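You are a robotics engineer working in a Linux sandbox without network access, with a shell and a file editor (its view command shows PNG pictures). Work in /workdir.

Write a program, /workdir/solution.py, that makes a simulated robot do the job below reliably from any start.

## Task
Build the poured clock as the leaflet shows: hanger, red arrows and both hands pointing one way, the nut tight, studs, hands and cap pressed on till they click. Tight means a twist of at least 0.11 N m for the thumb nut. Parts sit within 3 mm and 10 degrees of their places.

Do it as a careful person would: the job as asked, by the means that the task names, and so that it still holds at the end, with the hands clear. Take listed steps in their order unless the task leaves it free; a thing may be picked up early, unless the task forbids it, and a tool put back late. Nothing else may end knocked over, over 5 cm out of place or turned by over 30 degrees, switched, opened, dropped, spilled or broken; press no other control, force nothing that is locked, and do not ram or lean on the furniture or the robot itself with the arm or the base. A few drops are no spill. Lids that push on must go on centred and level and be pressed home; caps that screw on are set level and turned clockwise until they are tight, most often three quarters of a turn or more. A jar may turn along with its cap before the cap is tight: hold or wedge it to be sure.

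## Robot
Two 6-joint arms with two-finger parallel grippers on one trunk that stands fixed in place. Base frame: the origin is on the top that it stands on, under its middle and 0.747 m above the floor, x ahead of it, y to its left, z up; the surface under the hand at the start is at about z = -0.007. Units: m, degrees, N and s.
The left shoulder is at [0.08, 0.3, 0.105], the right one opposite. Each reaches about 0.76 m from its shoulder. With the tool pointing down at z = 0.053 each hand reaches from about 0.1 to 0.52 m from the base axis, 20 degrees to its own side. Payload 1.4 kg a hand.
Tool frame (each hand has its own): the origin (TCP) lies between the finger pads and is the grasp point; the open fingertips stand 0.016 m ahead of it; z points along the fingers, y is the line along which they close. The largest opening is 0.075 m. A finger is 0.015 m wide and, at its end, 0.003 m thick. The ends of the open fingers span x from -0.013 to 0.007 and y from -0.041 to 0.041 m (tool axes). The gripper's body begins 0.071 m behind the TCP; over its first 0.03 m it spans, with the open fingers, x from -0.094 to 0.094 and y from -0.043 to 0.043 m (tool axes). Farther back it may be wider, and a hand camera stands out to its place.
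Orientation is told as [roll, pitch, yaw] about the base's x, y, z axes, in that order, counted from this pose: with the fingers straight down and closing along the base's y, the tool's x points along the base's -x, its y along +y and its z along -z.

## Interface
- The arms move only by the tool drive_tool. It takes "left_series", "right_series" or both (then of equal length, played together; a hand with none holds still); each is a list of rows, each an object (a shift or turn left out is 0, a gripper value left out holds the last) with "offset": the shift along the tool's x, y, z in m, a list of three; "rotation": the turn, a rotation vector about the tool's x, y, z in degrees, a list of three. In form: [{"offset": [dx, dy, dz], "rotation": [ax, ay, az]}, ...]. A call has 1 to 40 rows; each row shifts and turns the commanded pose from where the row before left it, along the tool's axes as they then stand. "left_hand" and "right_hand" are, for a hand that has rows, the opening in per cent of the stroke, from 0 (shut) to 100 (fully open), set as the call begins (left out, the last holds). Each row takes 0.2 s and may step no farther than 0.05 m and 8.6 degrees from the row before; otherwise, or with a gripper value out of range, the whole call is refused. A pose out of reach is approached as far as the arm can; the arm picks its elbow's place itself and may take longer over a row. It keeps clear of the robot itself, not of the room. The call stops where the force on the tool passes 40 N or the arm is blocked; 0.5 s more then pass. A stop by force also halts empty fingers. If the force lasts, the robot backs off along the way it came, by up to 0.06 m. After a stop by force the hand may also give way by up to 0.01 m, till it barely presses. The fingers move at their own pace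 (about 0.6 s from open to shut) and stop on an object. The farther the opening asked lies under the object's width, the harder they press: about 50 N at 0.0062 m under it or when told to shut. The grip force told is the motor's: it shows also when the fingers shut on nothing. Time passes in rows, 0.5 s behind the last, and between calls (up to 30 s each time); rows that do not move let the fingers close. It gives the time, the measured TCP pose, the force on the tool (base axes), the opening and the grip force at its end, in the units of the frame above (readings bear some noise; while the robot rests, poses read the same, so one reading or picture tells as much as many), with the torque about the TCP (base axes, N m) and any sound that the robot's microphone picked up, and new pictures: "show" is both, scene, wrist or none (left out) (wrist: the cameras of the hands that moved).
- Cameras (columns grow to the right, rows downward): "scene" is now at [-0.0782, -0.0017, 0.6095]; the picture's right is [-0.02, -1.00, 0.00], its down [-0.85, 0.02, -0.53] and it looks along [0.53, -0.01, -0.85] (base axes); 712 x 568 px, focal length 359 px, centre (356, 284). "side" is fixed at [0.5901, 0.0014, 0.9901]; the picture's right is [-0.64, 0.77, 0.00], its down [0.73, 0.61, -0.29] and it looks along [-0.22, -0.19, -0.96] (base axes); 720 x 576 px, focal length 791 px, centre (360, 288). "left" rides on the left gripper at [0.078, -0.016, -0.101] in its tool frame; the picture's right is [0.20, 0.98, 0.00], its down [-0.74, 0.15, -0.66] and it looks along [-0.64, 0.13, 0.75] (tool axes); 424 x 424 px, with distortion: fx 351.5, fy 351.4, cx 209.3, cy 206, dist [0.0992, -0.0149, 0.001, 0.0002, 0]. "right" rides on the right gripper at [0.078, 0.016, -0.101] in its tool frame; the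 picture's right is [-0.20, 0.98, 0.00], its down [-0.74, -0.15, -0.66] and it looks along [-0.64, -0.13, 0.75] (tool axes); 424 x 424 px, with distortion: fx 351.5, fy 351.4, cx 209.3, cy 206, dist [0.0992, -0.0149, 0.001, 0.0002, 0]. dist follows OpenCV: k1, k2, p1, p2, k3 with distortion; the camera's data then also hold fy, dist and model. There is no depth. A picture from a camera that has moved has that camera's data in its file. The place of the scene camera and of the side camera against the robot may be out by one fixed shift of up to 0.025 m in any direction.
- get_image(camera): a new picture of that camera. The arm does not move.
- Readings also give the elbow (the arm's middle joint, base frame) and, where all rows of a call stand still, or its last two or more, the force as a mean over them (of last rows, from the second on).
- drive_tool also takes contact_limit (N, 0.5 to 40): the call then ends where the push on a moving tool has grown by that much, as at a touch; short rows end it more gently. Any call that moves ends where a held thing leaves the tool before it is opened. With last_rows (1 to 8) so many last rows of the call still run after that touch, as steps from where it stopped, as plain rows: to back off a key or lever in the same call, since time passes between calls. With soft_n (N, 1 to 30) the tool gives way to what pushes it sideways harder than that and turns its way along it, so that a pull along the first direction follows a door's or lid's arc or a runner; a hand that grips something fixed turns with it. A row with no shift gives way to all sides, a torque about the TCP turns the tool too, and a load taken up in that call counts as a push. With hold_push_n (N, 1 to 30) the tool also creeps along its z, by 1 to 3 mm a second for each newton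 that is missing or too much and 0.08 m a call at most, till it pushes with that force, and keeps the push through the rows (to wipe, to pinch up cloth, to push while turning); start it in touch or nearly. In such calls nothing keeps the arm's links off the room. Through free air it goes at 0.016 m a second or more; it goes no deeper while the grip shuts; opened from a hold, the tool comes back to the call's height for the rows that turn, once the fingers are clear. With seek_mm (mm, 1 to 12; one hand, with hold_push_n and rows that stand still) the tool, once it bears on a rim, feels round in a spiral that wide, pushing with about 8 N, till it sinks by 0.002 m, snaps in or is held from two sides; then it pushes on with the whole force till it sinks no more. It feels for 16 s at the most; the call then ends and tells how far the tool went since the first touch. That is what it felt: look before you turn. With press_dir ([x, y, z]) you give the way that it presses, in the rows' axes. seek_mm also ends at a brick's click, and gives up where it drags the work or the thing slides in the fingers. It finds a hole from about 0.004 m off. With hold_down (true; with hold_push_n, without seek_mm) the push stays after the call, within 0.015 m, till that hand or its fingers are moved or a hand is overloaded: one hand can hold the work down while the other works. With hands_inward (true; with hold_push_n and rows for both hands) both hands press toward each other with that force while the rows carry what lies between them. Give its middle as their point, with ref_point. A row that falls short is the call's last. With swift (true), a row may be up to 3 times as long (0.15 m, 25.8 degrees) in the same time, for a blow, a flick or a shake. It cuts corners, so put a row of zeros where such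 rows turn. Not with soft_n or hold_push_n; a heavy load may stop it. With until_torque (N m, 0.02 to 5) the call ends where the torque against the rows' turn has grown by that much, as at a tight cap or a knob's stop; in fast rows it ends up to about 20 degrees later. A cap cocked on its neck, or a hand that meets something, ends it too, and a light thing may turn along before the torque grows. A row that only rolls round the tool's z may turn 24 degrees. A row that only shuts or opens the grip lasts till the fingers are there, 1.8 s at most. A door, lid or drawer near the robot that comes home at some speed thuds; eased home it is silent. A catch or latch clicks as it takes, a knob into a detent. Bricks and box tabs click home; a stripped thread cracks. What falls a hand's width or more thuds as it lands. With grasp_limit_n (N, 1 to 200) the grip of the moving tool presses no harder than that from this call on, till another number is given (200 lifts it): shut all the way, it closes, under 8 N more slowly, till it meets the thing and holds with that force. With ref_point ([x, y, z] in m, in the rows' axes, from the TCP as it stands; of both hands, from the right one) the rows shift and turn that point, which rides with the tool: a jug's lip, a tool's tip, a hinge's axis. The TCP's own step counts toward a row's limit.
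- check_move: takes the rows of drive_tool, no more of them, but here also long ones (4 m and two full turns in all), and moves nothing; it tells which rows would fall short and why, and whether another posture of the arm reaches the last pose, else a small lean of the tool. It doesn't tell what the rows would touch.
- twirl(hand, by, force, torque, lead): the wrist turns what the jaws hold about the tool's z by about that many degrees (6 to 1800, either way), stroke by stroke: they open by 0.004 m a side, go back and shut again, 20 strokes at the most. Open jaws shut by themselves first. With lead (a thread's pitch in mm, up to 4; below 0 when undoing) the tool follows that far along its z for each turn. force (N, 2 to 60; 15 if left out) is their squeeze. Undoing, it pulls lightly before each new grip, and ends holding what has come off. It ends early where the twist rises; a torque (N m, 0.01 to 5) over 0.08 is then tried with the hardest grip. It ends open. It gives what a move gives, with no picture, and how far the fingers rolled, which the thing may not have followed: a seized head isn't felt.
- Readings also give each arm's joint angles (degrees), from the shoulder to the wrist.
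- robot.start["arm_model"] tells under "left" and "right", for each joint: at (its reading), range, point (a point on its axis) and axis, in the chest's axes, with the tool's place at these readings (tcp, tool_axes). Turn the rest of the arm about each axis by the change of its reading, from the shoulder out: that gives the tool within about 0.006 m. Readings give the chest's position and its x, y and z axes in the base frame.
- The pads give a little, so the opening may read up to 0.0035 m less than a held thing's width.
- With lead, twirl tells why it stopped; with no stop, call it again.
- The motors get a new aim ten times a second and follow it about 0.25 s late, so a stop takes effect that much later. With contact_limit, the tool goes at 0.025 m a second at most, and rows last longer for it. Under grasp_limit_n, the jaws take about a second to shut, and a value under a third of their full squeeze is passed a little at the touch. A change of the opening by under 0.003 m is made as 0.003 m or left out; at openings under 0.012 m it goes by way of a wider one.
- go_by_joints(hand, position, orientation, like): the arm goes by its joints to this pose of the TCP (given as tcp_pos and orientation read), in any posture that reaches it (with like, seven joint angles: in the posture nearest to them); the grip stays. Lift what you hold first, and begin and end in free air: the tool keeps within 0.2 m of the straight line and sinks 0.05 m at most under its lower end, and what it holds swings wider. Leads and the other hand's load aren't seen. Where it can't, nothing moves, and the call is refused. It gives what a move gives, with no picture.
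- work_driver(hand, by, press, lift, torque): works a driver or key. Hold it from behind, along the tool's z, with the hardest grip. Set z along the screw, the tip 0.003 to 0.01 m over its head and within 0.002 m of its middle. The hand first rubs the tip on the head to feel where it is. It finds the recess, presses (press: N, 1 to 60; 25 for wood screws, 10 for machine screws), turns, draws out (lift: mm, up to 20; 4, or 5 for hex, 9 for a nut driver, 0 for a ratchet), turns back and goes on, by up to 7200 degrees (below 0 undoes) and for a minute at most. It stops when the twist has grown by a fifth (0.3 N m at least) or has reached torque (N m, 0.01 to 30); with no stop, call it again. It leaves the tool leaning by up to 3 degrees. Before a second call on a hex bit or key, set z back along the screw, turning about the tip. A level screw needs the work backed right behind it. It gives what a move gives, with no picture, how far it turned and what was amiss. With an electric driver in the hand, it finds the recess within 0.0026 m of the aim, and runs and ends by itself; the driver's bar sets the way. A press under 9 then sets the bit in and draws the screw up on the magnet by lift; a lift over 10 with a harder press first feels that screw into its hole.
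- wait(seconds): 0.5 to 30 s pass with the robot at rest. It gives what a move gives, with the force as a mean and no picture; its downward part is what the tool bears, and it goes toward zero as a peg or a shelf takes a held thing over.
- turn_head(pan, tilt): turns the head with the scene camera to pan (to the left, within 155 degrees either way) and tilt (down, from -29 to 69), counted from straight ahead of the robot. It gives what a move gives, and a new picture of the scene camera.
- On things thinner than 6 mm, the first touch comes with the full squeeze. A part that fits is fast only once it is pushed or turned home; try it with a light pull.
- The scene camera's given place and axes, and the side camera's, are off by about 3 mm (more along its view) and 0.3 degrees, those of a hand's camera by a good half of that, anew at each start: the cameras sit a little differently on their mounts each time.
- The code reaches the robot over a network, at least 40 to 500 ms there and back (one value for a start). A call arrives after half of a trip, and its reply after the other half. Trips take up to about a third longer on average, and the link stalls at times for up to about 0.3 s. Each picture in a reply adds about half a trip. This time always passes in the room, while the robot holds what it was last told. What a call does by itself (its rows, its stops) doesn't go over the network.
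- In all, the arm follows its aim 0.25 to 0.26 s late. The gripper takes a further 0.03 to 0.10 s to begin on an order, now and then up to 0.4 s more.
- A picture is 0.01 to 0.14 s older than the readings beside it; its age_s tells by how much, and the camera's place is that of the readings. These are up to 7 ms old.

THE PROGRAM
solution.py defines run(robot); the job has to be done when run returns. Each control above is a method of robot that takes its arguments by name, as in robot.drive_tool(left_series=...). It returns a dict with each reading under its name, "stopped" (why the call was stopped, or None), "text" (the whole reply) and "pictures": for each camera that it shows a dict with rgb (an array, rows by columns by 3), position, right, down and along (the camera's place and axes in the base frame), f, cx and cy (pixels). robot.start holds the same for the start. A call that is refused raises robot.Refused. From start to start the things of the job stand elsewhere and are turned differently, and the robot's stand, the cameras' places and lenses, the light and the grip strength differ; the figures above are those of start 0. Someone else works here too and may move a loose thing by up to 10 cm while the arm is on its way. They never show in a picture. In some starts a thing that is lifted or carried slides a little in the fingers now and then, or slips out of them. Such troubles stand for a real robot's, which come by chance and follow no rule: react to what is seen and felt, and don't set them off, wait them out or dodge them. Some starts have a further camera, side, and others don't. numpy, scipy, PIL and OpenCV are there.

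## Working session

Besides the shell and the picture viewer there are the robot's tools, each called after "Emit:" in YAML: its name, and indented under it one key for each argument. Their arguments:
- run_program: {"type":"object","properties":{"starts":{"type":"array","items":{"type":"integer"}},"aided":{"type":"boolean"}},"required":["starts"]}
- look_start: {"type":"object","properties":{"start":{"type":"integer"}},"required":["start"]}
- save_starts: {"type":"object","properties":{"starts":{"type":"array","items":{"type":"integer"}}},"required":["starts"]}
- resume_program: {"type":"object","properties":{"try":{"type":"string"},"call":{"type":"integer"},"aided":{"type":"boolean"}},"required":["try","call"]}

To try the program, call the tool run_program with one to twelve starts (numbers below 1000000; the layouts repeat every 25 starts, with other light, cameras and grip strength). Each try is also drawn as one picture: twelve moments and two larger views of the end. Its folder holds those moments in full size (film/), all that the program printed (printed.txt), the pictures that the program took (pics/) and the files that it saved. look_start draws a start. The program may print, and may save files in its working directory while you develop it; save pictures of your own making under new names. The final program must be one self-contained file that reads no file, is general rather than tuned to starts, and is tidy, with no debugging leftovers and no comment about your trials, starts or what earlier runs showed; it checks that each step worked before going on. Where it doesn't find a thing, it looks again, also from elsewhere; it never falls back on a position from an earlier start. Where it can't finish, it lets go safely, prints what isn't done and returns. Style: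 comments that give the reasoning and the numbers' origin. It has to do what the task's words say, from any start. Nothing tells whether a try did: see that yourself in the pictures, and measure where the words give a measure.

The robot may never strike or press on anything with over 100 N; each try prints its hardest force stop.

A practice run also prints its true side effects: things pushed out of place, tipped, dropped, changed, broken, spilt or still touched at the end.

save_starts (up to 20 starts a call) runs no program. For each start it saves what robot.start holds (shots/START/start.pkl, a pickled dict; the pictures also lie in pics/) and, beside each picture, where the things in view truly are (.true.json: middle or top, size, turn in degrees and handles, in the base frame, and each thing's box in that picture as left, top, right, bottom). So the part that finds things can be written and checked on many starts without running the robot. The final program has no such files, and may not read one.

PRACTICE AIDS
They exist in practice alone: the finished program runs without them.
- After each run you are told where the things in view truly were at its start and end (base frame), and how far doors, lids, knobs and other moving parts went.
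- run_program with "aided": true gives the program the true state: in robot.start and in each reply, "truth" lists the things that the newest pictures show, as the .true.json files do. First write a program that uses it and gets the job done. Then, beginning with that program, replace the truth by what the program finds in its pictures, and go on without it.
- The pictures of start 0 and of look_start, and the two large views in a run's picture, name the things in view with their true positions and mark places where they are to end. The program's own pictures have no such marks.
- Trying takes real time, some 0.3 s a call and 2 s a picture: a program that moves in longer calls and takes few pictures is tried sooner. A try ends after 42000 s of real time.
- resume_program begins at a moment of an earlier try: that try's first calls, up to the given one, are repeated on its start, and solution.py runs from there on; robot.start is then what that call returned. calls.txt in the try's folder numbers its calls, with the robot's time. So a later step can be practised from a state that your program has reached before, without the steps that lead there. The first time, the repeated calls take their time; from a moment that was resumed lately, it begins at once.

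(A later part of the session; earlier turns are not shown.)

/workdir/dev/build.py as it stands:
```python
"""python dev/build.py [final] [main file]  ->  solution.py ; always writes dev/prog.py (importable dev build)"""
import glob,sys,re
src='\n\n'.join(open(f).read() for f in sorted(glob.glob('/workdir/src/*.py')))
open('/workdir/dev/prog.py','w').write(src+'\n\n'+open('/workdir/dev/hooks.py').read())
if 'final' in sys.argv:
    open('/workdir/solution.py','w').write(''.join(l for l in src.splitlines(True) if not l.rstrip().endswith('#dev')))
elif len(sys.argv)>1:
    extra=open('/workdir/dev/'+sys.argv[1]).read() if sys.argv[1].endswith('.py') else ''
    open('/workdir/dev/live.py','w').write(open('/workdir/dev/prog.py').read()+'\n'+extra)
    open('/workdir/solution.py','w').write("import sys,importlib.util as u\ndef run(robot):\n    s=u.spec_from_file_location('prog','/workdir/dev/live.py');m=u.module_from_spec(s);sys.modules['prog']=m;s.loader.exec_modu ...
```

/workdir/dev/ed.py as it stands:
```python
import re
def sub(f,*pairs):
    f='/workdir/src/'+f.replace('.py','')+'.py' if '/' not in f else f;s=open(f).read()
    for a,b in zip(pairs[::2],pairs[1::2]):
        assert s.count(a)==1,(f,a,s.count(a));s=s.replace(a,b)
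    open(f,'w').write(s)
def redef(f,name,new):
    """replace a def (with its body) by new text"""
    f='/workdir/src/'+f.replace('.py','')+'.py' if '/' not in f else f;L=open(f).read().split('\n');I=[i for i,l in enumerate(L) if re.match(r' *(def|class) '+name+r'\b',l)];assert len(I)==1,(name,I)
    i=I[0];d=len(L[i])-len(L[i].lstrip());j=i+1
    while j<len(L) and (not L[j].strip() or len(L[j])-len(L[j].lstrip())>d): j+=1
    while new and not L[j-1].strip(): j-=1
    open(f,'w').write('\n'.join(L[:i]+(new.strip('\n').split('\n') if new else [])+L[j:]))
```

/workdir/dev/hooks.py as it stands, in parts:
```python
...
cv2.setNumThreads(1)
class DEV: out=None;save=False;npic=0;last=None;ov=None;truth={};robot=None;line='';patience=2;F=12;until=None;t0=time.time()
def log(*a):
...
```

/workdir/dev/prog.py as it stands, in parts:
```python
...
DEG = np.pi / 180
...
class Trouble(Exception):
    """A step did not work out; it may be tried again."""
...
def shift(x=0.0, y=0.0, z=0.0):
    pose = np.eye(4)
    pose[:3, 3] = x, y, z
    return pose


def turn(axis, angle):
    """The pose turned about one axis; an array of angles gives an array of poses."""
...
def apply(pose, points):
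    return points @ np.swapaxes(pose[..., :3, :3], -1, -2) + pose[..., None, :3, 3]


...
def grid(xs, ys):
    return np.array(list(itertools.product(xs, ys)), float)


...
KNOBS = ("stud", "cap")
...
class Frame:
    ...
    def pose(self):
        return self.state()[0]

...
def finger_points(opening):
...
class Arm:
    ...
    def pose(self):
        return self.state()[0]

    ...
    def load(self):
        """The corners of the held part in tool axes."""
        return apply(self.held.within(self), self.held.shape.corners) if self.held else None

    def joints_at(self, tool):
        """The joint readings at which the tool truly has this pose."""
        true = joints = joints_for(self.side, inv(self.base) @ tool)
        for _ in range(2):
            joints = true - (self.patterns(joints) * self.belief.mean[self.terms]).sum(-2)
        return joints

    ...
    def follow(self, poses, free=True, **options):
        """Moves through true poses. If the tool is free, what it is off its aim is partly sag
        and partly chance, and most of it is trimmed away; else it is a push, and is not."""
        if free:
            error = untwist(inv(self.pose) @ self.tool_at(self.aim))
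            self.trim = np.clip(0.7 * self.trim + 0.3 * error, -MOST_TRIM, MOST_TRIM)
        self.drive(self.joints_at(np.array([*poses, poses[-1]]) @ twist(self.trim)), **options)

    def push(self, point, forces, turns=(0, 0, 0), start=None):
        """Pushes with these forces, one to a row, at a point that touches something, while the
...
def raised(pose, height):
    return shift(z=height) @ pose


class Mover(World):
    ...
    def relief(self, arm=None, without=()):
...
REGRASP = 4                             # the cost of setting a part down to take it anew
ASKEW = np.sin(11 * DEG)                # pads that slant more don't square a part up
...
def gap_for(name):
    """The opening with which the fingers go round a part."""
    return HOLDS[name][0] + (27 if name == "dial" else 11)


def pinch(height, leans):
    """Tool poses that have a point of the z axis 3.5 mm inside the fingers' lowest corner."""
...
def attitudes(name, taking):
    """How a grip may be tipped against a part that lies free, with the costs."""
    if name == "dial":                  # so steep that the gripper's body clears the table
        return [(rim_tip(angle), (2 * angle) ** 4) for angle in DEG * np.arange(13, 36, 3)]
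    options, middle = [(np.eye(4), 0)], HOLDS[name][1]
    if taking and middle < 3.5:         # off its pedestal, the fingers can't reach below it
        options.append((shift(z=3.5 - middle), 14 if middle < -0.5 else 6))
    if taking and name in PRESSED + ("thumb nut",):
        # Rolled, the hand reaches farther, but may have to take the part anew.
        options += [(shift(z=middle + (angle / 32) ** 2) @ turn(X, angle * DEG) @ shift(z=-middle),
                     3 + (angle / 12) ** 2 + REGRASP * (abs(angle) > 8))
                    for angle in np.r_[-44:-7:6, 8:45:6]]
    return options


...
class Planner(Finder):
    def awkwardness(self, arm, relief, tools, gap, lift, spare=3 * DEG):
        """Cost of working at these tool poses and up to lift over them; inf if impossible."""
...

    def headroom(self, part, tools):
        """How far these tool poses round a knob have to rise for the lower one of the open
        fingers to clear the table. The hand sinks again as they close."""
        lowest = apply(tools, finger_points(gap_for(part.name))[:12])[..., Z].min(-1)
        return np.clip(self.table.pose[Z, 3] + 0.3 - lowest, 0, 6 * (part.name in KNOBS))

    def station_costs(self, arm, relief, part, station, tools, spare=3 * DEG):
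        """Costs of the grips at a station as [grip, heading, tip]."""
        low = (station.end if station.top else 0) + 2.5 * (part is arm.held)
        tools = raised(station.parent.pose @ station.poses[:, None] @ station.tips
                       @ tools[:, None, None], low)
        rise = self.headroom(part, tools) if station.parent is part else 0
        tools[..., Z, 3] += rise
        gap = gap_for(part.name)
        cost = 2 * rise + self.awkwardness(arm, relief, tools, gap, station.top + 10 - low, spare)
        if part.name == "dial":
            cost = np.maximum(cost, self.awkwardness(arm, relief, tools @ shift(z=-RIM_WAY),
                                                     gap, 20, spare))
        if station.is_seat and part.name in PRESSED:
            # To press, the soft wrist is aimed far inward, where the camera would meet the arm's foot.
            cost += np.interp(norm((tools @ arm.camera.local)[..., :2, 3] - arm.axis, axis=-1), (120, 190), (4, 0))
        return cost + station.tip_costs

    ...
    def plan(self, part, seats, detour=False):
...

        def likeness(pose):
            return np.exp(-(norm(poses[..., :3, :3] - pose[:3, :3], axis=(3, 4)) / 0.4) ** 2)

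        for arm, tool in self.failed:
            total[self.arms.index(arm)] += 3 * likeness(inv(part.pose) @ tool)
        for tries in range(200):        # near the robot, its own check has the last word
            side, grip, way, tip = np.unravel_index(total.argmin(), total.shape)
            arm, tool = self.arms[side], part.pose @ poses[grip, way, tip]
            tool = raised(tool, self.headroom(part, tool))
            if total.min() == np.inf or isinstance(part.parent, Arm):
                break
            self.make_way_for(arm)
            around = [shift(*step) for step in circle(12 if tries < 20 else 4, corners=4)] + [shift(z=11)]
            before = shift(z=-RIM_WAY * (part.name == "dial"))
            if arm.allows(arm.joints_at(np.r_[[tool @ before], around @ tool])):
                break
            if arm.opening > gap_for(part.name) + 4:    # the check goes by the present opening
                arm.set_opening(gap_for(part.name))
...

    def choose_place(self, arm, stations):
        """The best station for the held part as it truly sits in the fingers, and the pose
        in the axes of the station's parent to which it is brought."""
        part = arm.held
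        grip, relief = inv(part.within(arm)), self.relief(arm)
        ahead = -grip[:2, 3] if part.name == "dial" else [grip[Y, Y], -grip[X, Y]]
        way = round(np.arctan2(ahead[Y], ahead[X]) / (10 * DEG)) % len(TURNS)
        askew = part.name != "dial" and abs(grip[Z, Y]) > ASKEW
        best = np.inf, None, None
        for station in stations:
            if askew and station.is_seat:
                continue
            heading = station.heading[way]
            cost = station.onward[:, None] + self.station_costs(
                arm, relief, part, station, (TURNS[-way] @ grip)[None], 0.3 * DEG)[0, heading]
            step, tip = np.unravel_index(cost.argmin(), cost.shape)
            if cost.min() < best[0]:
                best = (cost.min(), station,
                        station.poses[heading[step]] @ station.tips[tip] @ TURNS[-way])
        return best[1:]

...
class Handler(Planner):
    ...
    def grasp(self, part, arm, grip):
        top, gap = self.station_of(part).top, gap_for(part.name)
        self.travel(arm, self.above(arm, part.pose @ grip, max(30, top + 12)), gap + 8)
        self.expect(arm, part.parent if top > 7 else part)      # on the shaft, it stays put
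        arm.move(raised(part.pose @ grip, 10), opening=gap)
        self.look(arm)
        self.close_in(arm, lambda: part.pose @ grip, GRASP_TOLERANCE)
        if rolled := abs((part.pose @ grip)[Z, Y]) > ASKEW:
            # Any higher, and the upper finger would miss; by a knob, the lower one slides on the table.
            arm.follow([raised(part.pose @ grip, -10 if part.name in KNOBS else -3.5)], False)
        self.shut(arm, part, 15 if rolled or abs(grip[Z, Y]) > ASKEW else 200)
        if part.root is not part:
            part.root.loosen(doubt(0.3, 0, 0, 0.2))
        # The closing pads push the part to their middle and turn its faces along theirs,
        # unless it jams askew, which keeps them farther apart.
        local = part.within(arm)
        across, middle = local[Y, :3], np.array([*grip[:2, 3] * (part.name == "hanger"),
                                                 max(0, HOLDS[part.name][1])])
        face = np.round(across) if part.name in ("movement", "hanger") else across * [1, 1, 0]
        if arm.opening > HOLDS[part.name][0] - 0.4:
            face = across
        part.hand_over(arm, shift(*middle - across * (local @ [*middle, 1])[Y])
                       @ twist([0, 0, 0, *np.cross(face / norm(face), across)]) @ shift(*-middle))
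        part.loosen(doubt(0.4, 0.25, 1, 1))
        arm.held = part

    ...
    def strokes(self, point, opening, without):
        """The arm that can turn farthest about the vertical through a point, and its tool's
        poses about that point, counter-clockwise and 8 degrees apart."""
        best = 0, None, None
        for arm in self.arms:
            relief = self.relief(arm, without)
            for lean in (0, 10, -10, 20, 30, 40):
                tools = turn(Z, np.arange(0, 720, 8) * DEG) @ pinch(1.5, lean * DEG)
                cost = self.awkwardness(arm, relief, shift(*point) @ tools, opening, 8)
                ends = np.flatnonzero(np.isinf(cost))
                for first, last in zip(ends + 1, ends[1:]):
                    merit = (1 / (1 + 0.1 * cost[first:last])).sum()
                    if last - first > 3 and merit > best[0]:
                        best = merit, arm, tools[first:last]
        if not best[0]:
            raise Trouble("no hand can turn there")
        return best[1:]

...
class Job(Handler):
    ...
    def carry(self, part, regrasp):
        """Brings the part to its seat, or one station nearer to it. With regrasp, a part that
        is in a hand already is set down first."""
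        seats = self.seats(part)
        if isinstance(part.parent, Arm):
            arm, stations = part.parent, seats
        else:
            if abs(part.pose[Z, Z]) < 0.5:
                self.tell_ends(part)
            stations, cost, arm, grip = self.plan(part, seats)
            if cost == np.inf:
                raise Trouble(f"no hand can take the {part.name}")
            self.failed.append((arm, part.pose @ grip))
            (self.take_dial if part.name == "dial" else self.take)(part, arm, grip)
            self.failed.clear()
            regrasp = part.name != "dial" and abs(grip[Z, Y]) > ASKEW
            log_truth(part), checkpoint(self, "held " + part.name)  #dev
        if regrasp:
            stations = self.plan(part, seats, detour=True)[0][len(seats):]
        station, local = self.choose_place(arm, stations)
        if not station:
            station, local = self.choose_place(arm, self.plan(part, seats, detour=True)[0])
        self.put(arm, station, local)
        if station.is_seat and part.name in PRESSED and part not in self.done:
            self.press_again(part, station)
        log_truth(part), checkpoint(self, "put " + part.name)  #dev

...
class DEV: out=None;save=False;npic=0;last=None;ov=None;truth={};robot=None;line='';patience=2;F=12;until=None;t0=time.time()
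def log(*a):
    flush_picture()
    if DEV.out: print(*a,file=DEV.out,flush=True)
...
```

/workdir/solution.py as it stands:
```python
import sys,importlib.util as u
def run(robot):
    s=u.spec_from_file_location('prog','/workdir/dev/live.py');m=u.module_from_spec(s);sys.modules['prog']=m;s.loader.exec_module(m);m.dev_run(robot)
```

View /workdir/v/a.png

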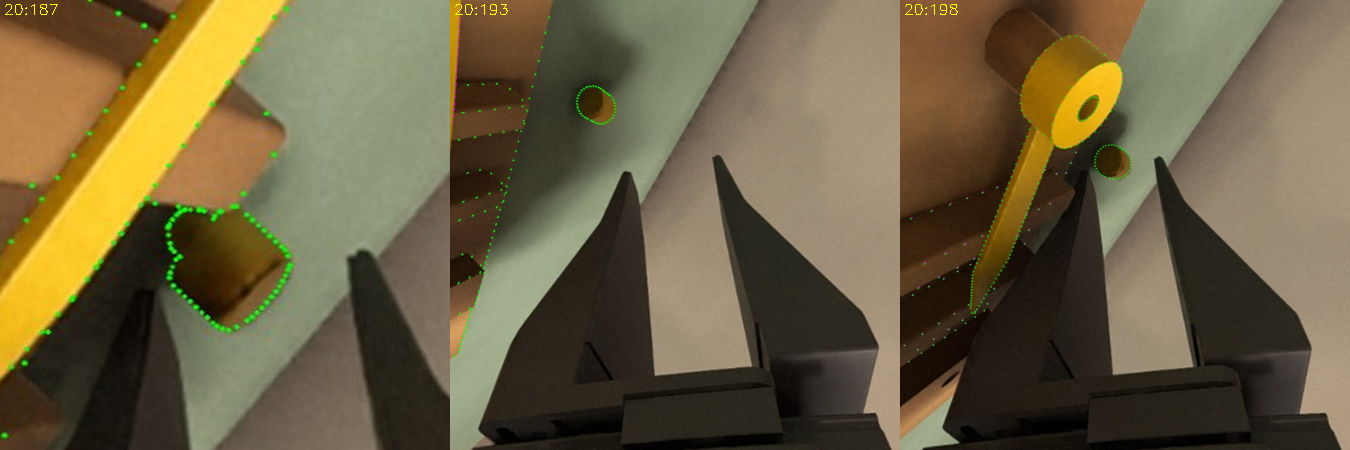

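```bash
cd /workdir/dev; ./E <<'X'
from ed import *
sub('i_planning.py','''    def headroom(self, part, tools):
        """How far these tool poses round a knob have to rise for the lower one of the open
        fingers to clear the table. The hand sinks again as they close."""
        lowest = apply(tools, finger_points(gap_for(part.name))[:12])[..., Z].min(-1)
        return np.clip(self.table.pose[Z, 3] + 0.3 - lowest, 0, 6 * (part.name in KNOBS))

''','',
'''        rise = self.headroom(part, tools) if station.parent is part else 0
        tools[..., Z, 3] += rise
''','','cost = 2 * rise + self.awk','cost = self.awk',
'''            arm, tool = self.arms[side], part.pose @ poses[grip, way, tip]
            tool = raised(tool, self.headroom(part, tool))
''','''            arm, tool = self.arms[side], part.pose @ poses[grip, way, tip]
''',
'''                    for angle in np.r_[-44:-7:6, 8:45:6]]''','''                    for angle in ((-8, 8) if name in KNOBS else np.r_[-44:-7:6, 8:45:6])]''',
'''    def choose_place(self''','''    def plan_scoop(self, knob):
        """At the end of its reach, a rolled hand takes a knob like a ball, however that lies.
        Gives the cost, the arm and the grip."""
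        rolls, leans = grid(np.arange(-45, 46, 3), np.arange(-42, 58, 3)).T * DEG
        middle = apply(knob.pose, np.array([[0, 0, 9 if knob.name == "stud" else 5]]))[0]
        tools = shift(*middle) @ turn(Z, np.c_[0:360:6] * DEG) @ turn(X, rolls) @ pinch(-2 * np.cos(leans), leans)
        # The lower finger must clear the table while it is open; the hand sinks as it closes.
        gap, across = gap_for(knob.name), tools[..., :3, Y] @ knob.pose[:3, :3]
        rise = np.maximum(self.table.pose[Z, 3] + 0.3 - apply(tools, finger_points(gap)[:12])[..., Z].min(-1), 0)
        tools[..., Z, 3] += rise
        own = 3 + REGRASP + (rolls / (12 * DEG)) ** 2 + rise + 3 * abs(across[..., Z])
        costs = np.array([own + self.awkwardness(arm, self.relief(arm, [knob]), tools, gap, 10)
                          for arm in self.arms])
        side, way, tip = np.unravel_index(costs.argmin(), costs.shape)
        log("plan scoop", rolls[tip] / DEG, leans[tip] / DEG, rise[way, tip].round(1), costs.min().round(1))  #dev
        return costs.min(), self.arms[side], inv(knob.pose) @ tools[way, tip]

    def choose_place(self''')
sub('k_job.py','''            if cost == np.inf:
                raise Trouble(f"no hand can take the {part.name}")
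''','''            if part.name in KNOBS and all(norm(part.middle[:2] - each.axis) > 640 for each in self.arms):
                cost, arm, grip = min((cost, arm, grip), self.plan_scoop(part), key=lambda offer: offer[0])
            if cost == np.inf:
                raise Trouble(f"no hand can take the {part.name}")
''')
sub('j_handling.py','''        if rolled := abs((part.pose @ grip)[Z, Y]) > ASKEW:
            # Any higher, and the upper finger would miss; by a knob, the lower one slides on the table.
            arm.follow([raised(part.pose @ grip, -10 if part.name in KNOBS else -3.5)], False)
''','''        if rolled := abs((part.pose @ grip)[Z, Y]) > ASKEW:
            # Any higher, and the upper finger would miss. By a knob the lower one slides on the
            # table; the outstretched arm is so soft that this takes about 1 N.
            arm.follow([raised(part.pose @ grip, -16 if part.name in KNOBS else -3.5)], False)
''')
X
python build.py run; grep -h "plan stud" ../runs/0[56]*/log.txt | awk '$9>0' | head -20; ./E <<'X'
from ck import *
import prog,sys
prog.DEV.out=sys.stdout
for r,n in (('062_start20',552),('067_start20',590)):
    j=load(r,n)
    p=[s for s in j.studs if s not in j.done][0]
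    t0=time.time();c,a,g=j.plan_scoop(p);print(time.time()-t0,(a.joints_at(p.pose@g)/DEG).round(),(p.pose@g)[:3,3])
X
```

```text
plan stud right lean 45 way 31 tip 10 cost 20.9 pick 17.6 3 stations
plan stud right lean 54 way 33 tip 8 cost 14.2 pick 12.7 21 stations
plan stud right lean 48 way 33 tip 8 cost 14.2 pick 12.0 1 stations
plan stud right lean 44 way 30 tip 12 cost 20.5 pick 17.7 1 stations
plan stud right lean 44 way 28 tip 13 cost 22.7 pick 17.6 1 stations
plan stud right lean 45 way 31 tip 12 cost 23.2 pick 17.7 1 stations
plan stud right lean 58 way 34 tip 9 cost 12.6 pick 11.6 19 stations
plan stud right lean 51 way 18 tip 7 cost 10.6 pick 0.8 19 stations
plan stud right lean 54 way 18 tip 8 cost 9.9 pick 0.8 20 stations
plan stud right lean 44 way 30 tip 13 cost 21.4 pick 19.9 1 stations
plan stud right lean 45 way 31 tip 12 cost 21.2 pick 17.9 4 stations
plan stud right lean 58 way 33 tip 9 cost 12.5 pick 11.4 22 stations
plan stud right lean 48 way 33 tip 10 cost 14.2 pick 12.1 1 stations
plan stud right lean 44 way 30 tip 13 cost 21.4 pick 19.9 1 stations
plan stud right lean 42 way 14 tip 7 cost 24.6 pick 19.2 1 stations
plan scoop 36.0 42.0 3.5 25.1
1.1010136604309082 [-17.  72.  30.  26.   8.  50.] [ 725.79 -495.09   21.03]
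plan scoop 39.0 42.0 6.6 28.0
0.9401071071624756 [-17.  70.  36.  21.   7.  52.] [ 729.42 -491.84   20.9 ]
```

Emit:
resume_program:
  try: "062_start20"
  call: 552
  aided: true

```text
start 20: the program ran to its end; ended at 1248 s after 376 calls; force stops 0; side effects: none; picture: runs/068_start20/film.png
truly, at the start (base frame, m): clock holder middle [0.496, -0.216, 0.015], turned -40.0 degrees; clock movement middle [0.148, -0.194, 0.027], turned 162.0 degrees; steel hanger middle [0.615, -0.357, 0.017], turned -44.0 degrees; rubber washer middle [0.518, -0.457, 0.018], turned -134.0 degrees; poured dial middle [0.3, -0.035, 0.036], turned -72.0 degrees; steel washer middle [0.554, -0.492, 0.018], turned -134.0 degrees; thumb nut middle [0.59, -0.527, 0.021], turned -134.0 degrees; hour stud middle [0.66, -0.251, 0.006], turned -15.0 degrees; hour stud middle [0.361, -0.185, 0.006], turned -158.0 degrees; hour stud middle [0.731, -0.499, 0.006], turned -61.0 degrees; hour stud middle [0.647, -0.299, 0.006], turned 136.0 degrees; hour hand middle [0.674, -0.39, 0.02], turned 136.0 degrees; minute hand middle [0.7, -0.435, 0.02], turned 136.0 degrees; red cap middle [0.293, -0.258, 0.005], turned 109.0 degrees; wooden puck middle [0.3, -0.035, 0.016], turned -112.0 degrees; leaflet middle [0.578, 0.024, 0.131], turned -43.0 degrees
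truly, at the end (base frame, m): clock holder middle [0.496, -0.216, 0.015], turned -40.0 degrees; clock movement middle [0.488, -0.225, 0.039], turned -40.0 degrees; poured dial middle [0.487, -0.225, 0.034], turned -40.0 degrees; thumb nut middle [0.488, -0.225, 0.042], turned -110.0 degrees; hour stud middle [0.441, -0.187, 0.039], turned -43.0 degrees; hour stud middle [0.448, -0.271, 0.039], turned -175.0 degrees; hour stud middle [0.737, -0.455, 0.005], turned -89.0 degrees; hour stud middle [0.533, -0.264, 0.039], turned 106.0 degrees; hour hand middle [0.674, -0.39, 0.02], turned 136.0 degrees; minute hand middle [0.7, -0.435, 0.02], turned 136.0 degrees; red cap middle [0.293, -0.258, 0.005], turned 109.0 degrees
the fingers did not close on the stud
the stud is nowhere to be seen
the stud is nowhere to be seen
Stopping: the stud could not be put in its place.
Not done: stud, hour hand, minute hand, cap
```

```bash
cd /workdir/dev; R=$(ls ../runs | tail -1); echo $R; ./G $R "plan" "put stud|TROUBLE" cpmt stud | cut -c1-220 | head -50
```

```text
068_start20
plan stud left lean 40 way 0 tip 0 cost inf pick inf 7 stations
plan scoop 36 42 3.5 25.1
c553 r 12r at [724.2 -496.9 48.7] lag [0.7 -0.5 0.5] F [-1 -0 -0] op 31.3 
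p183:stud!(48 .58 m5.1) stud(50 .98 m1.9)*
c555 r 3r at [720.4 -500.7 33.6] lag [0.9 2.7 2.7] F [4 -1 1] op 23.2 
p184:stud(47 .77 m5.7) stud(50 1.00 m0.9)*
c557 r 3r at [723.7 -492.9 25.5] lag [-0.5 1.1 -7.4] F [-1 0 2] op 23.2
p185:stud(46 1.00 m1.1) miss [0.8 -1.2 -4.2]
c559 r 2r at [724.9 -492.8 21.8] lag [-0.4 -0.1 -2.4] F [-3 0 0] op 23.2
p186:stud(43 .93 m1.9) stud(45 .96 m0.3) miss [-0.2 -1.6 -0.5]
c561 r 2r at [726.3 -493.1 22.6] lag [-1.7 -0.7 -3.3] F [6 -2 1] op 23.2
p187:stud(42 .95 m2.4) miss [-1.6 -1.1 -0.5]
c563 r 2r at [729.3 -495.5 19.2] lag [-5.6 2.9 -19.2] F [1 -1 3] op 23.2
c564 r 3r at [732.2 -498 21.9] lag [-8 4.4 -17.1] F [2 -0 0] op 0 {'grasp_limit_n': 15, 'right_hand': 0}
TROUBLE the fingers did not close on the stud
```

```bash
cd /workdir/dev; ./E <<'X'
from ed import *
sub('j_handling.py','''            # Any higher, and the upper finger would miss. By a knob the lower one slides on the
            # table; the outstretched arm is so soft that this takes about 1 N.
            arm.follow([raised(part.pose @ grip, -16 if part.name in KNOBS else -3.5)], False)
''','''            # Any higher, and the upper finger would miss; by a knob the lower one rides on the table.
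            if part.name in KNOBS:
                arm.push(part.middle, [(0, 0, -1.2)] * 3)
            else:
                arm.follow([raised(part.pose @ grip, -3.5)], False)
''')
X
sed -i 's/patience=2;F=12;until=None/patience=0;F=12;until="hour hand"/' hooks.py; python build.py run
```

```text
(no output)
```

Emit:
resume_program:
  try: "062_start20"
  call: 552
  aided: true

```text
start 20: the program ran to its end; ended at 956 s after 141 calls; force stops 0; side effects: none; picture: runs/069_start20/film.png
truly, at the start (base frame, m): clock holder middle [0.496, -0.216, 0.015], turned -40.0 degrees; clock movement middle [0.148, -0.194, 0.027], turned 162.0 degrees; steel hanger middle [0.615, -0.357, 0.017], turned -44.0 degrees; rubber washer middle [0.518, -0.457, 0.018], turned -134.0 degrees; poured dial middle [0.3, -0.035, 0.036], turned -72.0 degrees; steel washer middle [0.554, -0.492, 0.018], turned -134.0 degrees; thumb nut middle [0.59, -0.527, 0.021], turned -134.0 degrees; hour stud middle [0.66, -0.251, 0.006], turned -15.0 degrees; hour stud middle [0.361, -0.185, 0.006], turned -158.0 degrees; hour stud middle [0.731, -0.499, 0.006], turned -61.0 degrees; hour stud middle [0.647, -0.299, 0.006], turned 136.0 degrees; hour hand middle [0.674, -0.39, 0.02], turned 136.0 degrees; minute hand middle [0.7, -0.435, 0.02], turned 136.0 degrees; red cap middle [0.293, -0.258, 0.005], turned 109.0 degrees; wooden puck middle [0.3, -0.035, 0.016], turned -112.0 degrees; leaflet middle [0.578, 0.024, 0.131], turned -43.0 degrees
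truly, at the end (base frame, m): clock holder middle [0.496, -0.216, 0.015], turned -40.0 degrees; clock movement middle [0.487, -0.226, 0.039], turned -41.0 degrees; poured dial middle [0.487, -0.226, 0.034], turned -41.0 degrees; thumb nut middle [0.487, -0.226, 0.042], turned -110.0 degrees; hour stud middle [0.441, -0.187, 0.039], turned -44.0 degrees; hour stud middle [0.448, -0.272, 0.039], turned -176.0 degrees; hour stud middle [0.526, -0.181, 0.039], turned -95.0 degrees; hour stud middle [0.532, -0.265, 0.039], turned 106.0 degrees; hour hand middle [0.674, -0.39, 0.02], turned 136.0 degrees; minute hand middle [0.7, -0.435, 0.02], turned 136.0 degrees; red cap middle [0.293, -0.258, 0.005], turned 109.0 degrees
Not done: hour hand, minute hand, cap
```

```bash
cd /workdir/dev; R=$(ls ../runs | tail -1); echo $R; ./G $R "plan" "put stud|TROUBLE" cpmt stud | cut -c1-220 | head -50
```

```text
069_start20
plan stud left lean 40 way 0 tip 0 cost inf pick inf 7 stations
plan scoop 36 42 3.5 25.1
c553 r 12r at [725 -495.3 47] lag [-0.2 -2.1 2.3] F [1 -1 -0] op 31.3 
p183:stud(50 .68 m5.5) stud(47 .98 m1.8)*
c555 r 3r at [718.4 -504.9 31.5] lag [1.3 2 5.4] F [5 -1 1] op 23.2 
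p184:stud!(53 .72 m7.6) stud(46 1.00 m1.4)*
c557 r 2r at [721.6 -502.8 27.5] lag [-1.2 3.8 -9.3] F [1 -0 2] op 23.2
p185:stud(51 .82 m3) stud(47 1.00 m0.5)* miss [1 3.6 -7.4]
c559 r 2r at [724.7 -491.2 21.8] lag [-0.3 0.7 -1.5] F [-3 0 0] op 23.2
p186:stud(48 .98 m0.8) miss [0.3 -2.5 -0.4]
c561 r 2r at [726.3 -492.1 24.1] lag [-1.8 -1.5 -4.2] F [3 -1 -1] op 23.2
p187:stud!(40 .60 m1.7) stud!(41 .73 m0.7) miss [-1.5 -2.2 -2.4]
c563 r 2r at [725.4 -494.9 20.1] lag [-2.6 0.1 -3.2] F [-4 2 2] op 23.2
p188:stud(43 .91 m1) stud(46 .91 m0.2) miss [-1.5 -1.0 -0.3]
c565 r 3r at [725.5 -494.4 20] lag [-7.4 3.4 -18.4] F [2 -1 2] op 23.2
c566 r 3r at [726.6 -491.1 21.2] lag [-6.8 -1.2 -13.8] F [-8 2 2] op 8.1 {'grasp_limit_n': 15, 'right_hand': 0}
c567 r 5r at [727.9 -485.3 49.4] lag [-0.5 -0.3 -3.8] F [-8 3 -1] op 8.1
p189:stud!(38 .53 m3.7)
in hand [6.38 0.35 5.13 17.11 -28.78 -0.48]
stud [738 -493 28] yaw -60 tilt 50 | est [738.3 -491.1 36.4] yaw 0.4 tilt 34.4
== held stud call 568 real 19s
plan stud right lean 42 way 32 tip 0 cost 2.2 pick 1.5 19 stations
c573 r 32r at [167.7 -17.2 37.9] lag [-2 -0.3 -0.7] F [-0 -0 1] op 8.1
p190:stud!(41 .27 m2.2)
c575 r 2r at [165.8 -18.5 26.3] lag [-0.3 0.9 -0.8] F [0 -1 0] op 8.1
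p191:stud!(24 .50 m3.7) miss [1.5 1.2 1.1]
c577 r 2r at [166.2 -16.6 24.7] lag [-0.8 -1.1 -6] F [-1 -2 6] op 7.8
c578 r 2r at [166.7 -16.1 24.6] lag [-1.3 -1.6 -8.9] F [-1 -4 6] op 7.8
touch 4.9
c579 r 2r at [165.6 -16.9 24] lag [-0.3 0.7 0.1] F [1 0 1] op 7.8
c580 r 3r at [166.4 -17.9 22.5] lag [-0.4 0.3 -0.6] F [-1 -1 -0] op 24.9 
c583 r 6r at [166 -18.3 54.4] lag [1.2 0.9 3.1] F [0 0 -0] op 24.9
c585 r 9r at [172.7 -8 56.1] lag [1.2 2 0.5] F [-1 -2 -1] op 75.1 
p192:stud!(38 .26 m1.1) stud!(41 .51 m1) stud!(43 .44 m0.8) stud!(41 .37 m1.9) stud!(43 .40 m1.4) stud!(40 .35 m0.8) stud(45 .98 m1.5) stud(43 .98 m2.1) stud!(40 .42 m2.9) stud!(39 .46 m2.4) stud!(43 .44 m2.1) stud!(42 .
c588 r 9r at [149.5 -28.6 48.3] lag [-0.3 -0 -0.6] F [0 0 1] op 75.1 
p193:stud!(46 .57 m2.2) stud!(40 .68 m2.7) stud!(37 .57 m1.4) stud!(39 .49 m1.4) stud!(39 .49 m1.5) stud(44 .86 m3.8) stud(43 1.00 m1.8) stud!(40 .57 m1.5) stud!(37 .51 m3.2) stud!(37 .62 m2.1) stud!(43 .40 m2.8) stud!(4
stud [174 -9 5] yaw 59 tilt 92 | est [171.5 -7.5 5.7] yaw 152.6 tilt 90
stud [174 -9 5] yaw 59 tilt 92 | est [171.5 -7.5 5.7] yaw 152.6 tilt 90
== put stud call 589 real 46s
```

```bash
cd /workdir/dev; sed -i 's/patience=0;F=12;until="hour hand"/patience=3;F=12;until=None/' hooks.py; python build.py run
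```

```text
(no output)
```

Emit:
run_program:
  starts: [38,42,71,77,91,90]
  aided: true

```text
start 38: the program ran to its end; ended at 736 s after 394 calls; force stops 0; side effects: none; picture: runs/070_start38/film.png
truly, at the start (base frame, m): clock holder middle [0.43, -0.268, 0.012], turned 122.0 degrees; clock movement middle [0.299, -0.44, 0.024], turned -75.0 degrees; steel hanger middle [0.607, -0.345, 0.014], turned -48.0 degrees; rubber washer middle [0.504, -0.438, 0.015], turned -138.0 degrees; poured dial middle [0.344, -0.052, 0.033], turned -118.0 degrees; steel washer middle [0.537, -0.476, 0.014], turned -138.0 degrees; thumb nut middle [0.571, -0.513, 0.017], turned -138.0 degrees; hour stud middle [0.723, -0.303, 0.002], turned -138.0 degrees; hour stud middle [0.326, -0.341, 0.002], turned 130.0 degrees; hour stud middle [0.746, -0.323, 0.002], turned -153.0 degrees; hour stud middle [0.612, -0.521, 0.01], turned -148.0 degrees; hour hand middle [0.664, -0.382, 0.017], turned 132.0 degrees; minute hand middle [0.687, -0.429, 0.017], turned 132.0 degrees; red cap middle [0.296, -0.171, 0.001], turned -84.0 degrees
truly, at the end (base frame, m): clock holder middle [0.43, -0.268, 0.012], turned 122.0 degrees; clock movement middle [0.441, -0.263, 0.04], turned 120.0 degrees; steel hanger middle [0.607, -0.345, 0.014], turned -48.0 degrees; rubber washer middle [0.504, -0.438, 0.015], turned -138.0 degrees; poured dial middle [0.344, -0.052, 0.033], turned -118.0 degrees; steel washer middle [0.537, -0.476, 0.014], turned -138.0 degrees; thumb nut middle [0.571, -0.513, 0.017], turned -138.0 degrees; hour stud middle [0.723, -0.303, 0.002], turned -138.0 degrees; hour stud middle [0.326, -0.341, 0.002], turned 130.0 degrees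; hour stud middle [0.746, -0.323, 0.002], turned -153.0 degrees; hour stud middle [0.612, -0.521, 0.01], turned -148.0 degrees; hour hand middle [0.662, -0.386, 0.017], turned 131.0 degrees; minute hand middle [0.687, -0.429, 0.017], turned 132.0 degrees; red cap middle [0.296, -0.171, 0.001], turned -84.0 degrees
the right arm stopped: stopped in row 33 (right hand): the held thing left the tool; the commanded pose is now the measured one
the movement has left the fingers
the movement is nowhere to be seen
the movement is nowhere to be seen
the movement is nowhere to be seen
Stopping: the movement could not be put in its place.
Not done: movement, hanger, rubber washer, dial, steel washer, thumb nut, stud, stud, stud, stud, hour hand, minute hand, cap

start 42: the program ran to its end; ended at 1169 s after 681 calls; force stops 0; side effects: none; picture: runs/070_start42/film.png
truly, at the start (base frame, m): clock holder middle [0.426, -0.203, 0.009], turned -122.0 degrees; clock movement middle [0.332, -0.337, 0.021], turned 31.0 degrees; steel hanger middle [0.633, -0.26, 0.011], turned -46.0 degrees; rubber washer middle [0.532, -0.356, 0.012], turned -136.0 degrees; poured dial middle [0.213, -0.05, 0.03], turned -82.0 degrees; steel washer middle [0.567, -0.392, 0.011], turned -136.0 degrees; thumb nut middle [0.601, -0.428, 0.015], turned -136.0 degrees; hour stud middle [0.7, -0.396, 0.007], turned -18.0 degrees; hour stud middle [0.6, -0.161, -0.001], turned 13.0 degrees; hour stud middle [0.493, -0.337, -0.001], turned -76.0 degrees; hour stud middle [0.717, -0.476, -0.001], turned -76.0 degrees; hour hand middle [0.691, -0.295, 0.014], turned 134.0 degrees; minute hand middle [0.715, -0.341, 0.014], turned 134.0 degrees; red cap middle [0.399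, -0.452, -0.001], turned -93.0 degrees; leaflet middle [0.59, 0.014, 0.125], turned -41.0 degrees
truly, at the end (base frame, m): clock holder middle [0.426, -0.203, 0.009], turned -122.0 degrees; clock movement middle [0.415, -0.197, 0.033], turned -122.0 degrees; steel hanger middle [0.435, -0.21, 0.022], turned -123.0 degrees; rubber washer middle [0.415, -0.197, 0.024], turned -117.0 degrees; poured dial middle [0.415, -0.197, 0.028], turned -123.0 degrees; steel washer middle [0.415, -0.197, 0.031], turned -116.0 degrees; thumb nut middle [0.415, -0.197, 0.036], turned -104.0 degrees; hour stud middle [0.465, -0.23, 0.033], turned 19.0 degrees; hour stud middle [0.382, -0.248, 0.033], turned -11.0 degrees; hour stud middle [0.365, -0.165, 0.033], turned -49.0 degrees; hour stud middle [0.448, -0.147, 0.033], turned -118.0 degrees; hour hand middle [0.429, -0.206, 0.047], turned -123.0 degrees; minute hand middle [0.44, -0.213, 0.053], turned -123.0 degrees; red cap middle [0.415, -0.197, 0.063], turned -56.0 degrees; wooden puck middle [0.213, -0.051, 0.01], turned -122.0 degrees
the fingers did not close on the stud
the robot refused a move: row 1 steps farther than a row can; nothing moved
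The clock is built.

start 71: the program ran to its end; ended at 1442 s after 1070 calls; force stops 0; side effects: none; picture: runs/070_start71/film.png
truly, at the start (base frame, m): clock holder middle [0.363, -0.21, 0.016], turned 162.0 degrees; clock movement middle [0.511, -0.464, 0.028], turned 104.0 degrees; steel hanger middle [0.658, -0.275, 0.018], turned -45.0 degrees; rubber washer middle [0.56, -0.373, 0.019], turned -135.0 degrees; poured dial middle [0.303, -0.004, 0.037], turned -127.0 degrees; steel washer middle [0.596, -0.409, 0.018], turned -135.0 degrees; thumb nut middle [0.631, -0.444, 0.021], turned -135.0 degrees; hour stud middle [0.594, -0.47, 0.006], turned 138.0 degrees; hour stud middle [0.759, -0.265, 0.006], turned 14.0 degrees; hour stud middle [0.738, -0.421, 0.006], turned 105.0 degrees; hour stud middle [0.553, -0.185, 0.006], turned -7.0 degrees; hour hand middle [0.717, -0.308, 0.021], turned 135.0 degrees; minute hand middle [0.742, -0.353, 0.021], turned 135.0 degrees; red cap middle [0.489, -0.279, 0.005], turned -153.0 degrees
truly, at the end (base frame, m): clock holder middle [0.363, -0.21, 0.016], turned 162.0 degrees; clock movement middle [0.368, -0.198, 0.04], turned 162.0 degrees; steel hanger middle [0.359, -0.22, 0.029], turned 160.0 degrees; rubber washer middle [0.368, -0.198, 0.031], turned -112.0 degrees; poured dial middle [0.368, -0.197, 0.035], turned 160.0 degrees; steel washer middle [0.368, -0.198, 0.038], turned -98.0 degrees; thumb nut middle [0.368, -0.198, 0.043], turned -103.0 degrees; hour stud middle [0.424, -0.218, 0.04], turned 158.0 degrees; hour stud middle [0.388, -0.141, 0.04], turned 55.0 degrees; hour stud middle [0.311, -0.177, 0.04], turned 40.0 degrees; hour stud middle [0.347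, -0.254, 0.04], turned -17.0 degrees; hour hand middle [0.362, -0.213, 0.053], turned 162.0 degrees; minute hand middle [0.746, -0.36, 0.021], turned 151.0 degrees; red cap middle [0.489, -0.279, 0.005], turned -153.0 degrees
the fingers did not close on the minute hand
no hand can take the minute hand
no hand can take the minute hand
no hand can take the minute hand
Stopping: the minute hand could not be put in its place.
Not done: minute hand, cap

start 77: the program ran to its end; ended at 849 s after 535 calls; force stops 0; side effects: none; picture: runs/070_start77/film.png
truly, at the start (base frame, m): clock holder middle [0.374, 0.186, 0.014], turned -81.0 degrees; clock movement middle [0.369, -0.073, 0.027], turned 43.0 degrees; steel hanger middle [0.565, 0.213, 0.017], turned 11.0 degrees; rubber washer middle [0.591, 0.077, 0.018], turned -79.0 degrees; poured dial middle [0.169, 0.132, 0.036], turned -37.0 degrees; steel washer middle [0.64, 0.086, 0.017], turned -79.0 degrees; thumb nut middle [0.69, 0.096, 0.02], turned -79.0 degrees; hour stud middle [0.487, -0.077, 0.005], turned 150.0 degrees; hour stud middle [0.503, 0.037, 0.005], turned 2.0 degrees; hour stud middle [0.657, 0.323, 0.005], turned -91.0 degrees; hour stud middle [0.502, 0.182, 0.005], turned 177.0 degrees; hour hand middle [0.626, 0.243, 0.019], turned -169.0 degrees; minute hand middle [0.677, 0.239, 0.019], turned -169.0 degrees; red cap middle [0.374, 0.041, 0.004], turned 62.0 degrees; leaflet middle [0.407, 0.416, 0.131], turned 6.0 degrees; parts board middle [0.634, 0.172, 0.011], turned 11.0 degrees
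truly, at the end (base frame, m): clock holder middle [0.374, 0.186, 0.014], turned -81.0 degrees; clock movement middle [0.361, 0.184, 0.039], turned -81.0 degrees; steel hanger middle [0.385, 0.188, 0.028], turned -80.0 degrees; rubber washer middle [0.361, 0.184, 0.03], turned -85.0 degrees; poured dial middle [0.361, 0.184, 0.034], turned -82.0 degrees; steel washer middle [0.361, 0.184, 0.037], turned -95.0 degrees; thumb nut middle [0.361, 0.184, 0.042], turned -103.0 degrees; hour stud middle [0.301, 0.176, 0.038], turned -173.0 degrees; hour stud middle [0.369, 0.125, 0.038], turned 0.0 degrees; hour stud middle [0.42, 0.192, 0.038], turned -113.0 degrees; hour stud middle [0.353, 0.244, 0.038], turned -174.0 degrees; hour hand middle [0.377, 0.187, 0.052], turned -80.0 degrees; minute hand middle [0.391, 0.189, 0.059], turned -80.0 degrees; red cap middle [0.361, 0.184, 0.068], turned 82.0 degrees; leaflet middle [0.407, 0.416, 0.131], turned 6.0 degrees; wooden puck middle [0.17, 0.131, 0.016], turned -76.0 degrees
The clock is built.

start 91: the program ran to its end; ended at 1328 s after 1066 calls; force stops 0; side effects: none; picture: runs/070_start91/film.png
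truly, at the start (base frame, m): clock holder middle [0.374, -0.182, 0.015], turned -39.0 degrees; clock movement middle [0.309, -0.321, 0.027], turned 53.0 degrees; steel hanger middle [0.645, -0.267, 0.018], turned -37.0 degrees; rubber washer middle [0.561, -0.378, 0.018], turned -127.0 degrees; poured dial middle [0.191, -0.06, 0.036], turned -95.0 degrees; steel washer middle [0.601, -0.408, 0.018], turned -127.0 degrees; thumb nut middle [0.641, -0.438, 0.021], turned -127.0 degrees; hour stud middle [0.563, -0.173, 0.006], turned 151.0 degrees; hour stud middle [0.371, -0.382, 0.006], turned -66.0 degrees; hour stud middle [0.248, -0.371, 0.006], turned -19.0 degrees; hour stud middle [0.405, -0.368, 0.006], turned -105.0 degrees; hour hand middle [0.708, -0.292, 0.02], turned 143.0 degrees; minute hand middle [0.739, -0.333, 0.02], turned 143.0 degrees; red cap middle [0.418, -0.331, 0.005], turned -157.0 degrees; parts board middle [0.661, -0.346, 0.011], turned -37.0 degrees; wooden puck middle [0.191, -0.06, 0.016], turned -135.0 degrees
truly, at the end (base frame, m): clock holder middle [0.374, -0.182, 0.015], turned -39.0 degrees; clock movement middle [0.366, -0.191, 0.039], turned -38.0 degrees; steel hanger middle [0.378, -0.171, 0.028], turned -33.0 degrees; rubber washer middle [0.365, -0.191, 0.031], turned -95.0 degrees; poured dial middle [0.366, -0.191, 0.034], turned -36.0 degrees; thumb nut middle [0.366, -0.191, 0.043], turned -102.0 degrees; hour stud middle [0.414, -0.226, 0.039], turned 124.0 degrees; hour stud middle [0.33, -0.239, 0.039], turned -43.0 degrees; hour stud middle [0.402, -0.142, 0.039], turned 33.0 degrees; hour stud middle [0.318, -0.155, 0.039], turned -62.0 degrees; hour hand middle [0.376, -0.178, 0.053], turned -38.0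 degrees; minute hand middle [0.778, -0.34, 0.011], turned 85.0 degrees; red cap middle [0.418, -0.331, 0.005], turned -157.0 degrees; wooden puck middle [0.192, -0.058, 0.016], turned -135.0 degrees
the steel washer is not seen where it should be
the fingers did not close on the minute hand
the minute hand is nowhere to be seen
the minute hand is nowhere to be seen
the minute hand is nowhere to be seen
Stopping: the minute hand could not be put in its place.
Not done: minute hand, cap

start 90: the program ran to its end; ended at 1555 s after 930 calls; force stops 0; side effects: none; picture: runs/070_start90/film.png
truly, at the start (base frame, m): clock holder middle [0.455, -0.176, 0.013], turned -131.0 degrees; clock movement middle [0.313, -0.241, 0.025], turned -136.0 degrees; steel hanger middle [0.608, -0.267, 0.015], turned -38.0 degrees; rubber washer middle [0.522, -0.377, 0.016], turned -128.0 degrees; poured dial middle [0.26, 0.018, 0.034], turned -64.0 degrees; steel washer middle [0.562, -0.408, 0.016], turned -128.0 degrees; thumb nut middle [0.601, -0.438, 0.019], turned -128.0 degrees; hour stud middle [0.752, -0.44, 0.004], turned -51.0 degrees; hour stud middle [0.625, -0.486, 0.012], turned 173.0 degrees; hour stud middle [0.738, -0.355, 0.004], turned -109.0 degrees; hour stud middle [0.667, -0.493, 0.004], turned -32.0 degrees; hour hand middle [0.67, -0.293, 0.018], turned 142.0 degrees; minute hand middle [0.701, -0.335, 0.018], turned 142.0 degrees; red cap middle [0.187, -0.229, 0.003], turned -34.0 degrees; leaflet middle [0.641, -0.028, 0.129], turned -39.0 degrees
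truly, at the end (base frame, m): clock holder middle [0.455, -0.176, 0.013], turned -131.0 degrees; clock movement middle [0.446, -0.168, 0.037], turned -130.0 degrees; steel hanger middle [0.463, -0.184, 0.026], turned -131.0 degrees; rubber washer middle [0.445, -0.169, 0.028], turned -98.0 degrees; poured dial middle [0.445, -0.169, 0.032], turned -131.0 degrees; steel washer middle [0.446, -0.169, 0.036], turned -102.0 degrees; thumb nut middle [0.446, -0.168, 0.04], turned -101.0 degrees; hour stud middle [0.4, -0.129, 0.037], turned -23.0 degrees; hour stud middle [0.406, -0.214, 0.037], turned -158.0 degrees; hour stud middle [0.49, -0.208, 0.037], turned -63.0 degrees; hour stud middle [0.485, -0.124, 0.037], turned -4.0 degrees; hour hand middle [0.458, -0.179, 0.051], turned -130.0 degrees; minute hand middle [0.469, -0.188, 0.057], turned -131.0 degrees; red cap middle [0.446, -0.168, 0.067], turned -134.0 degrees
no hand can take the stud
The clock is built.
```

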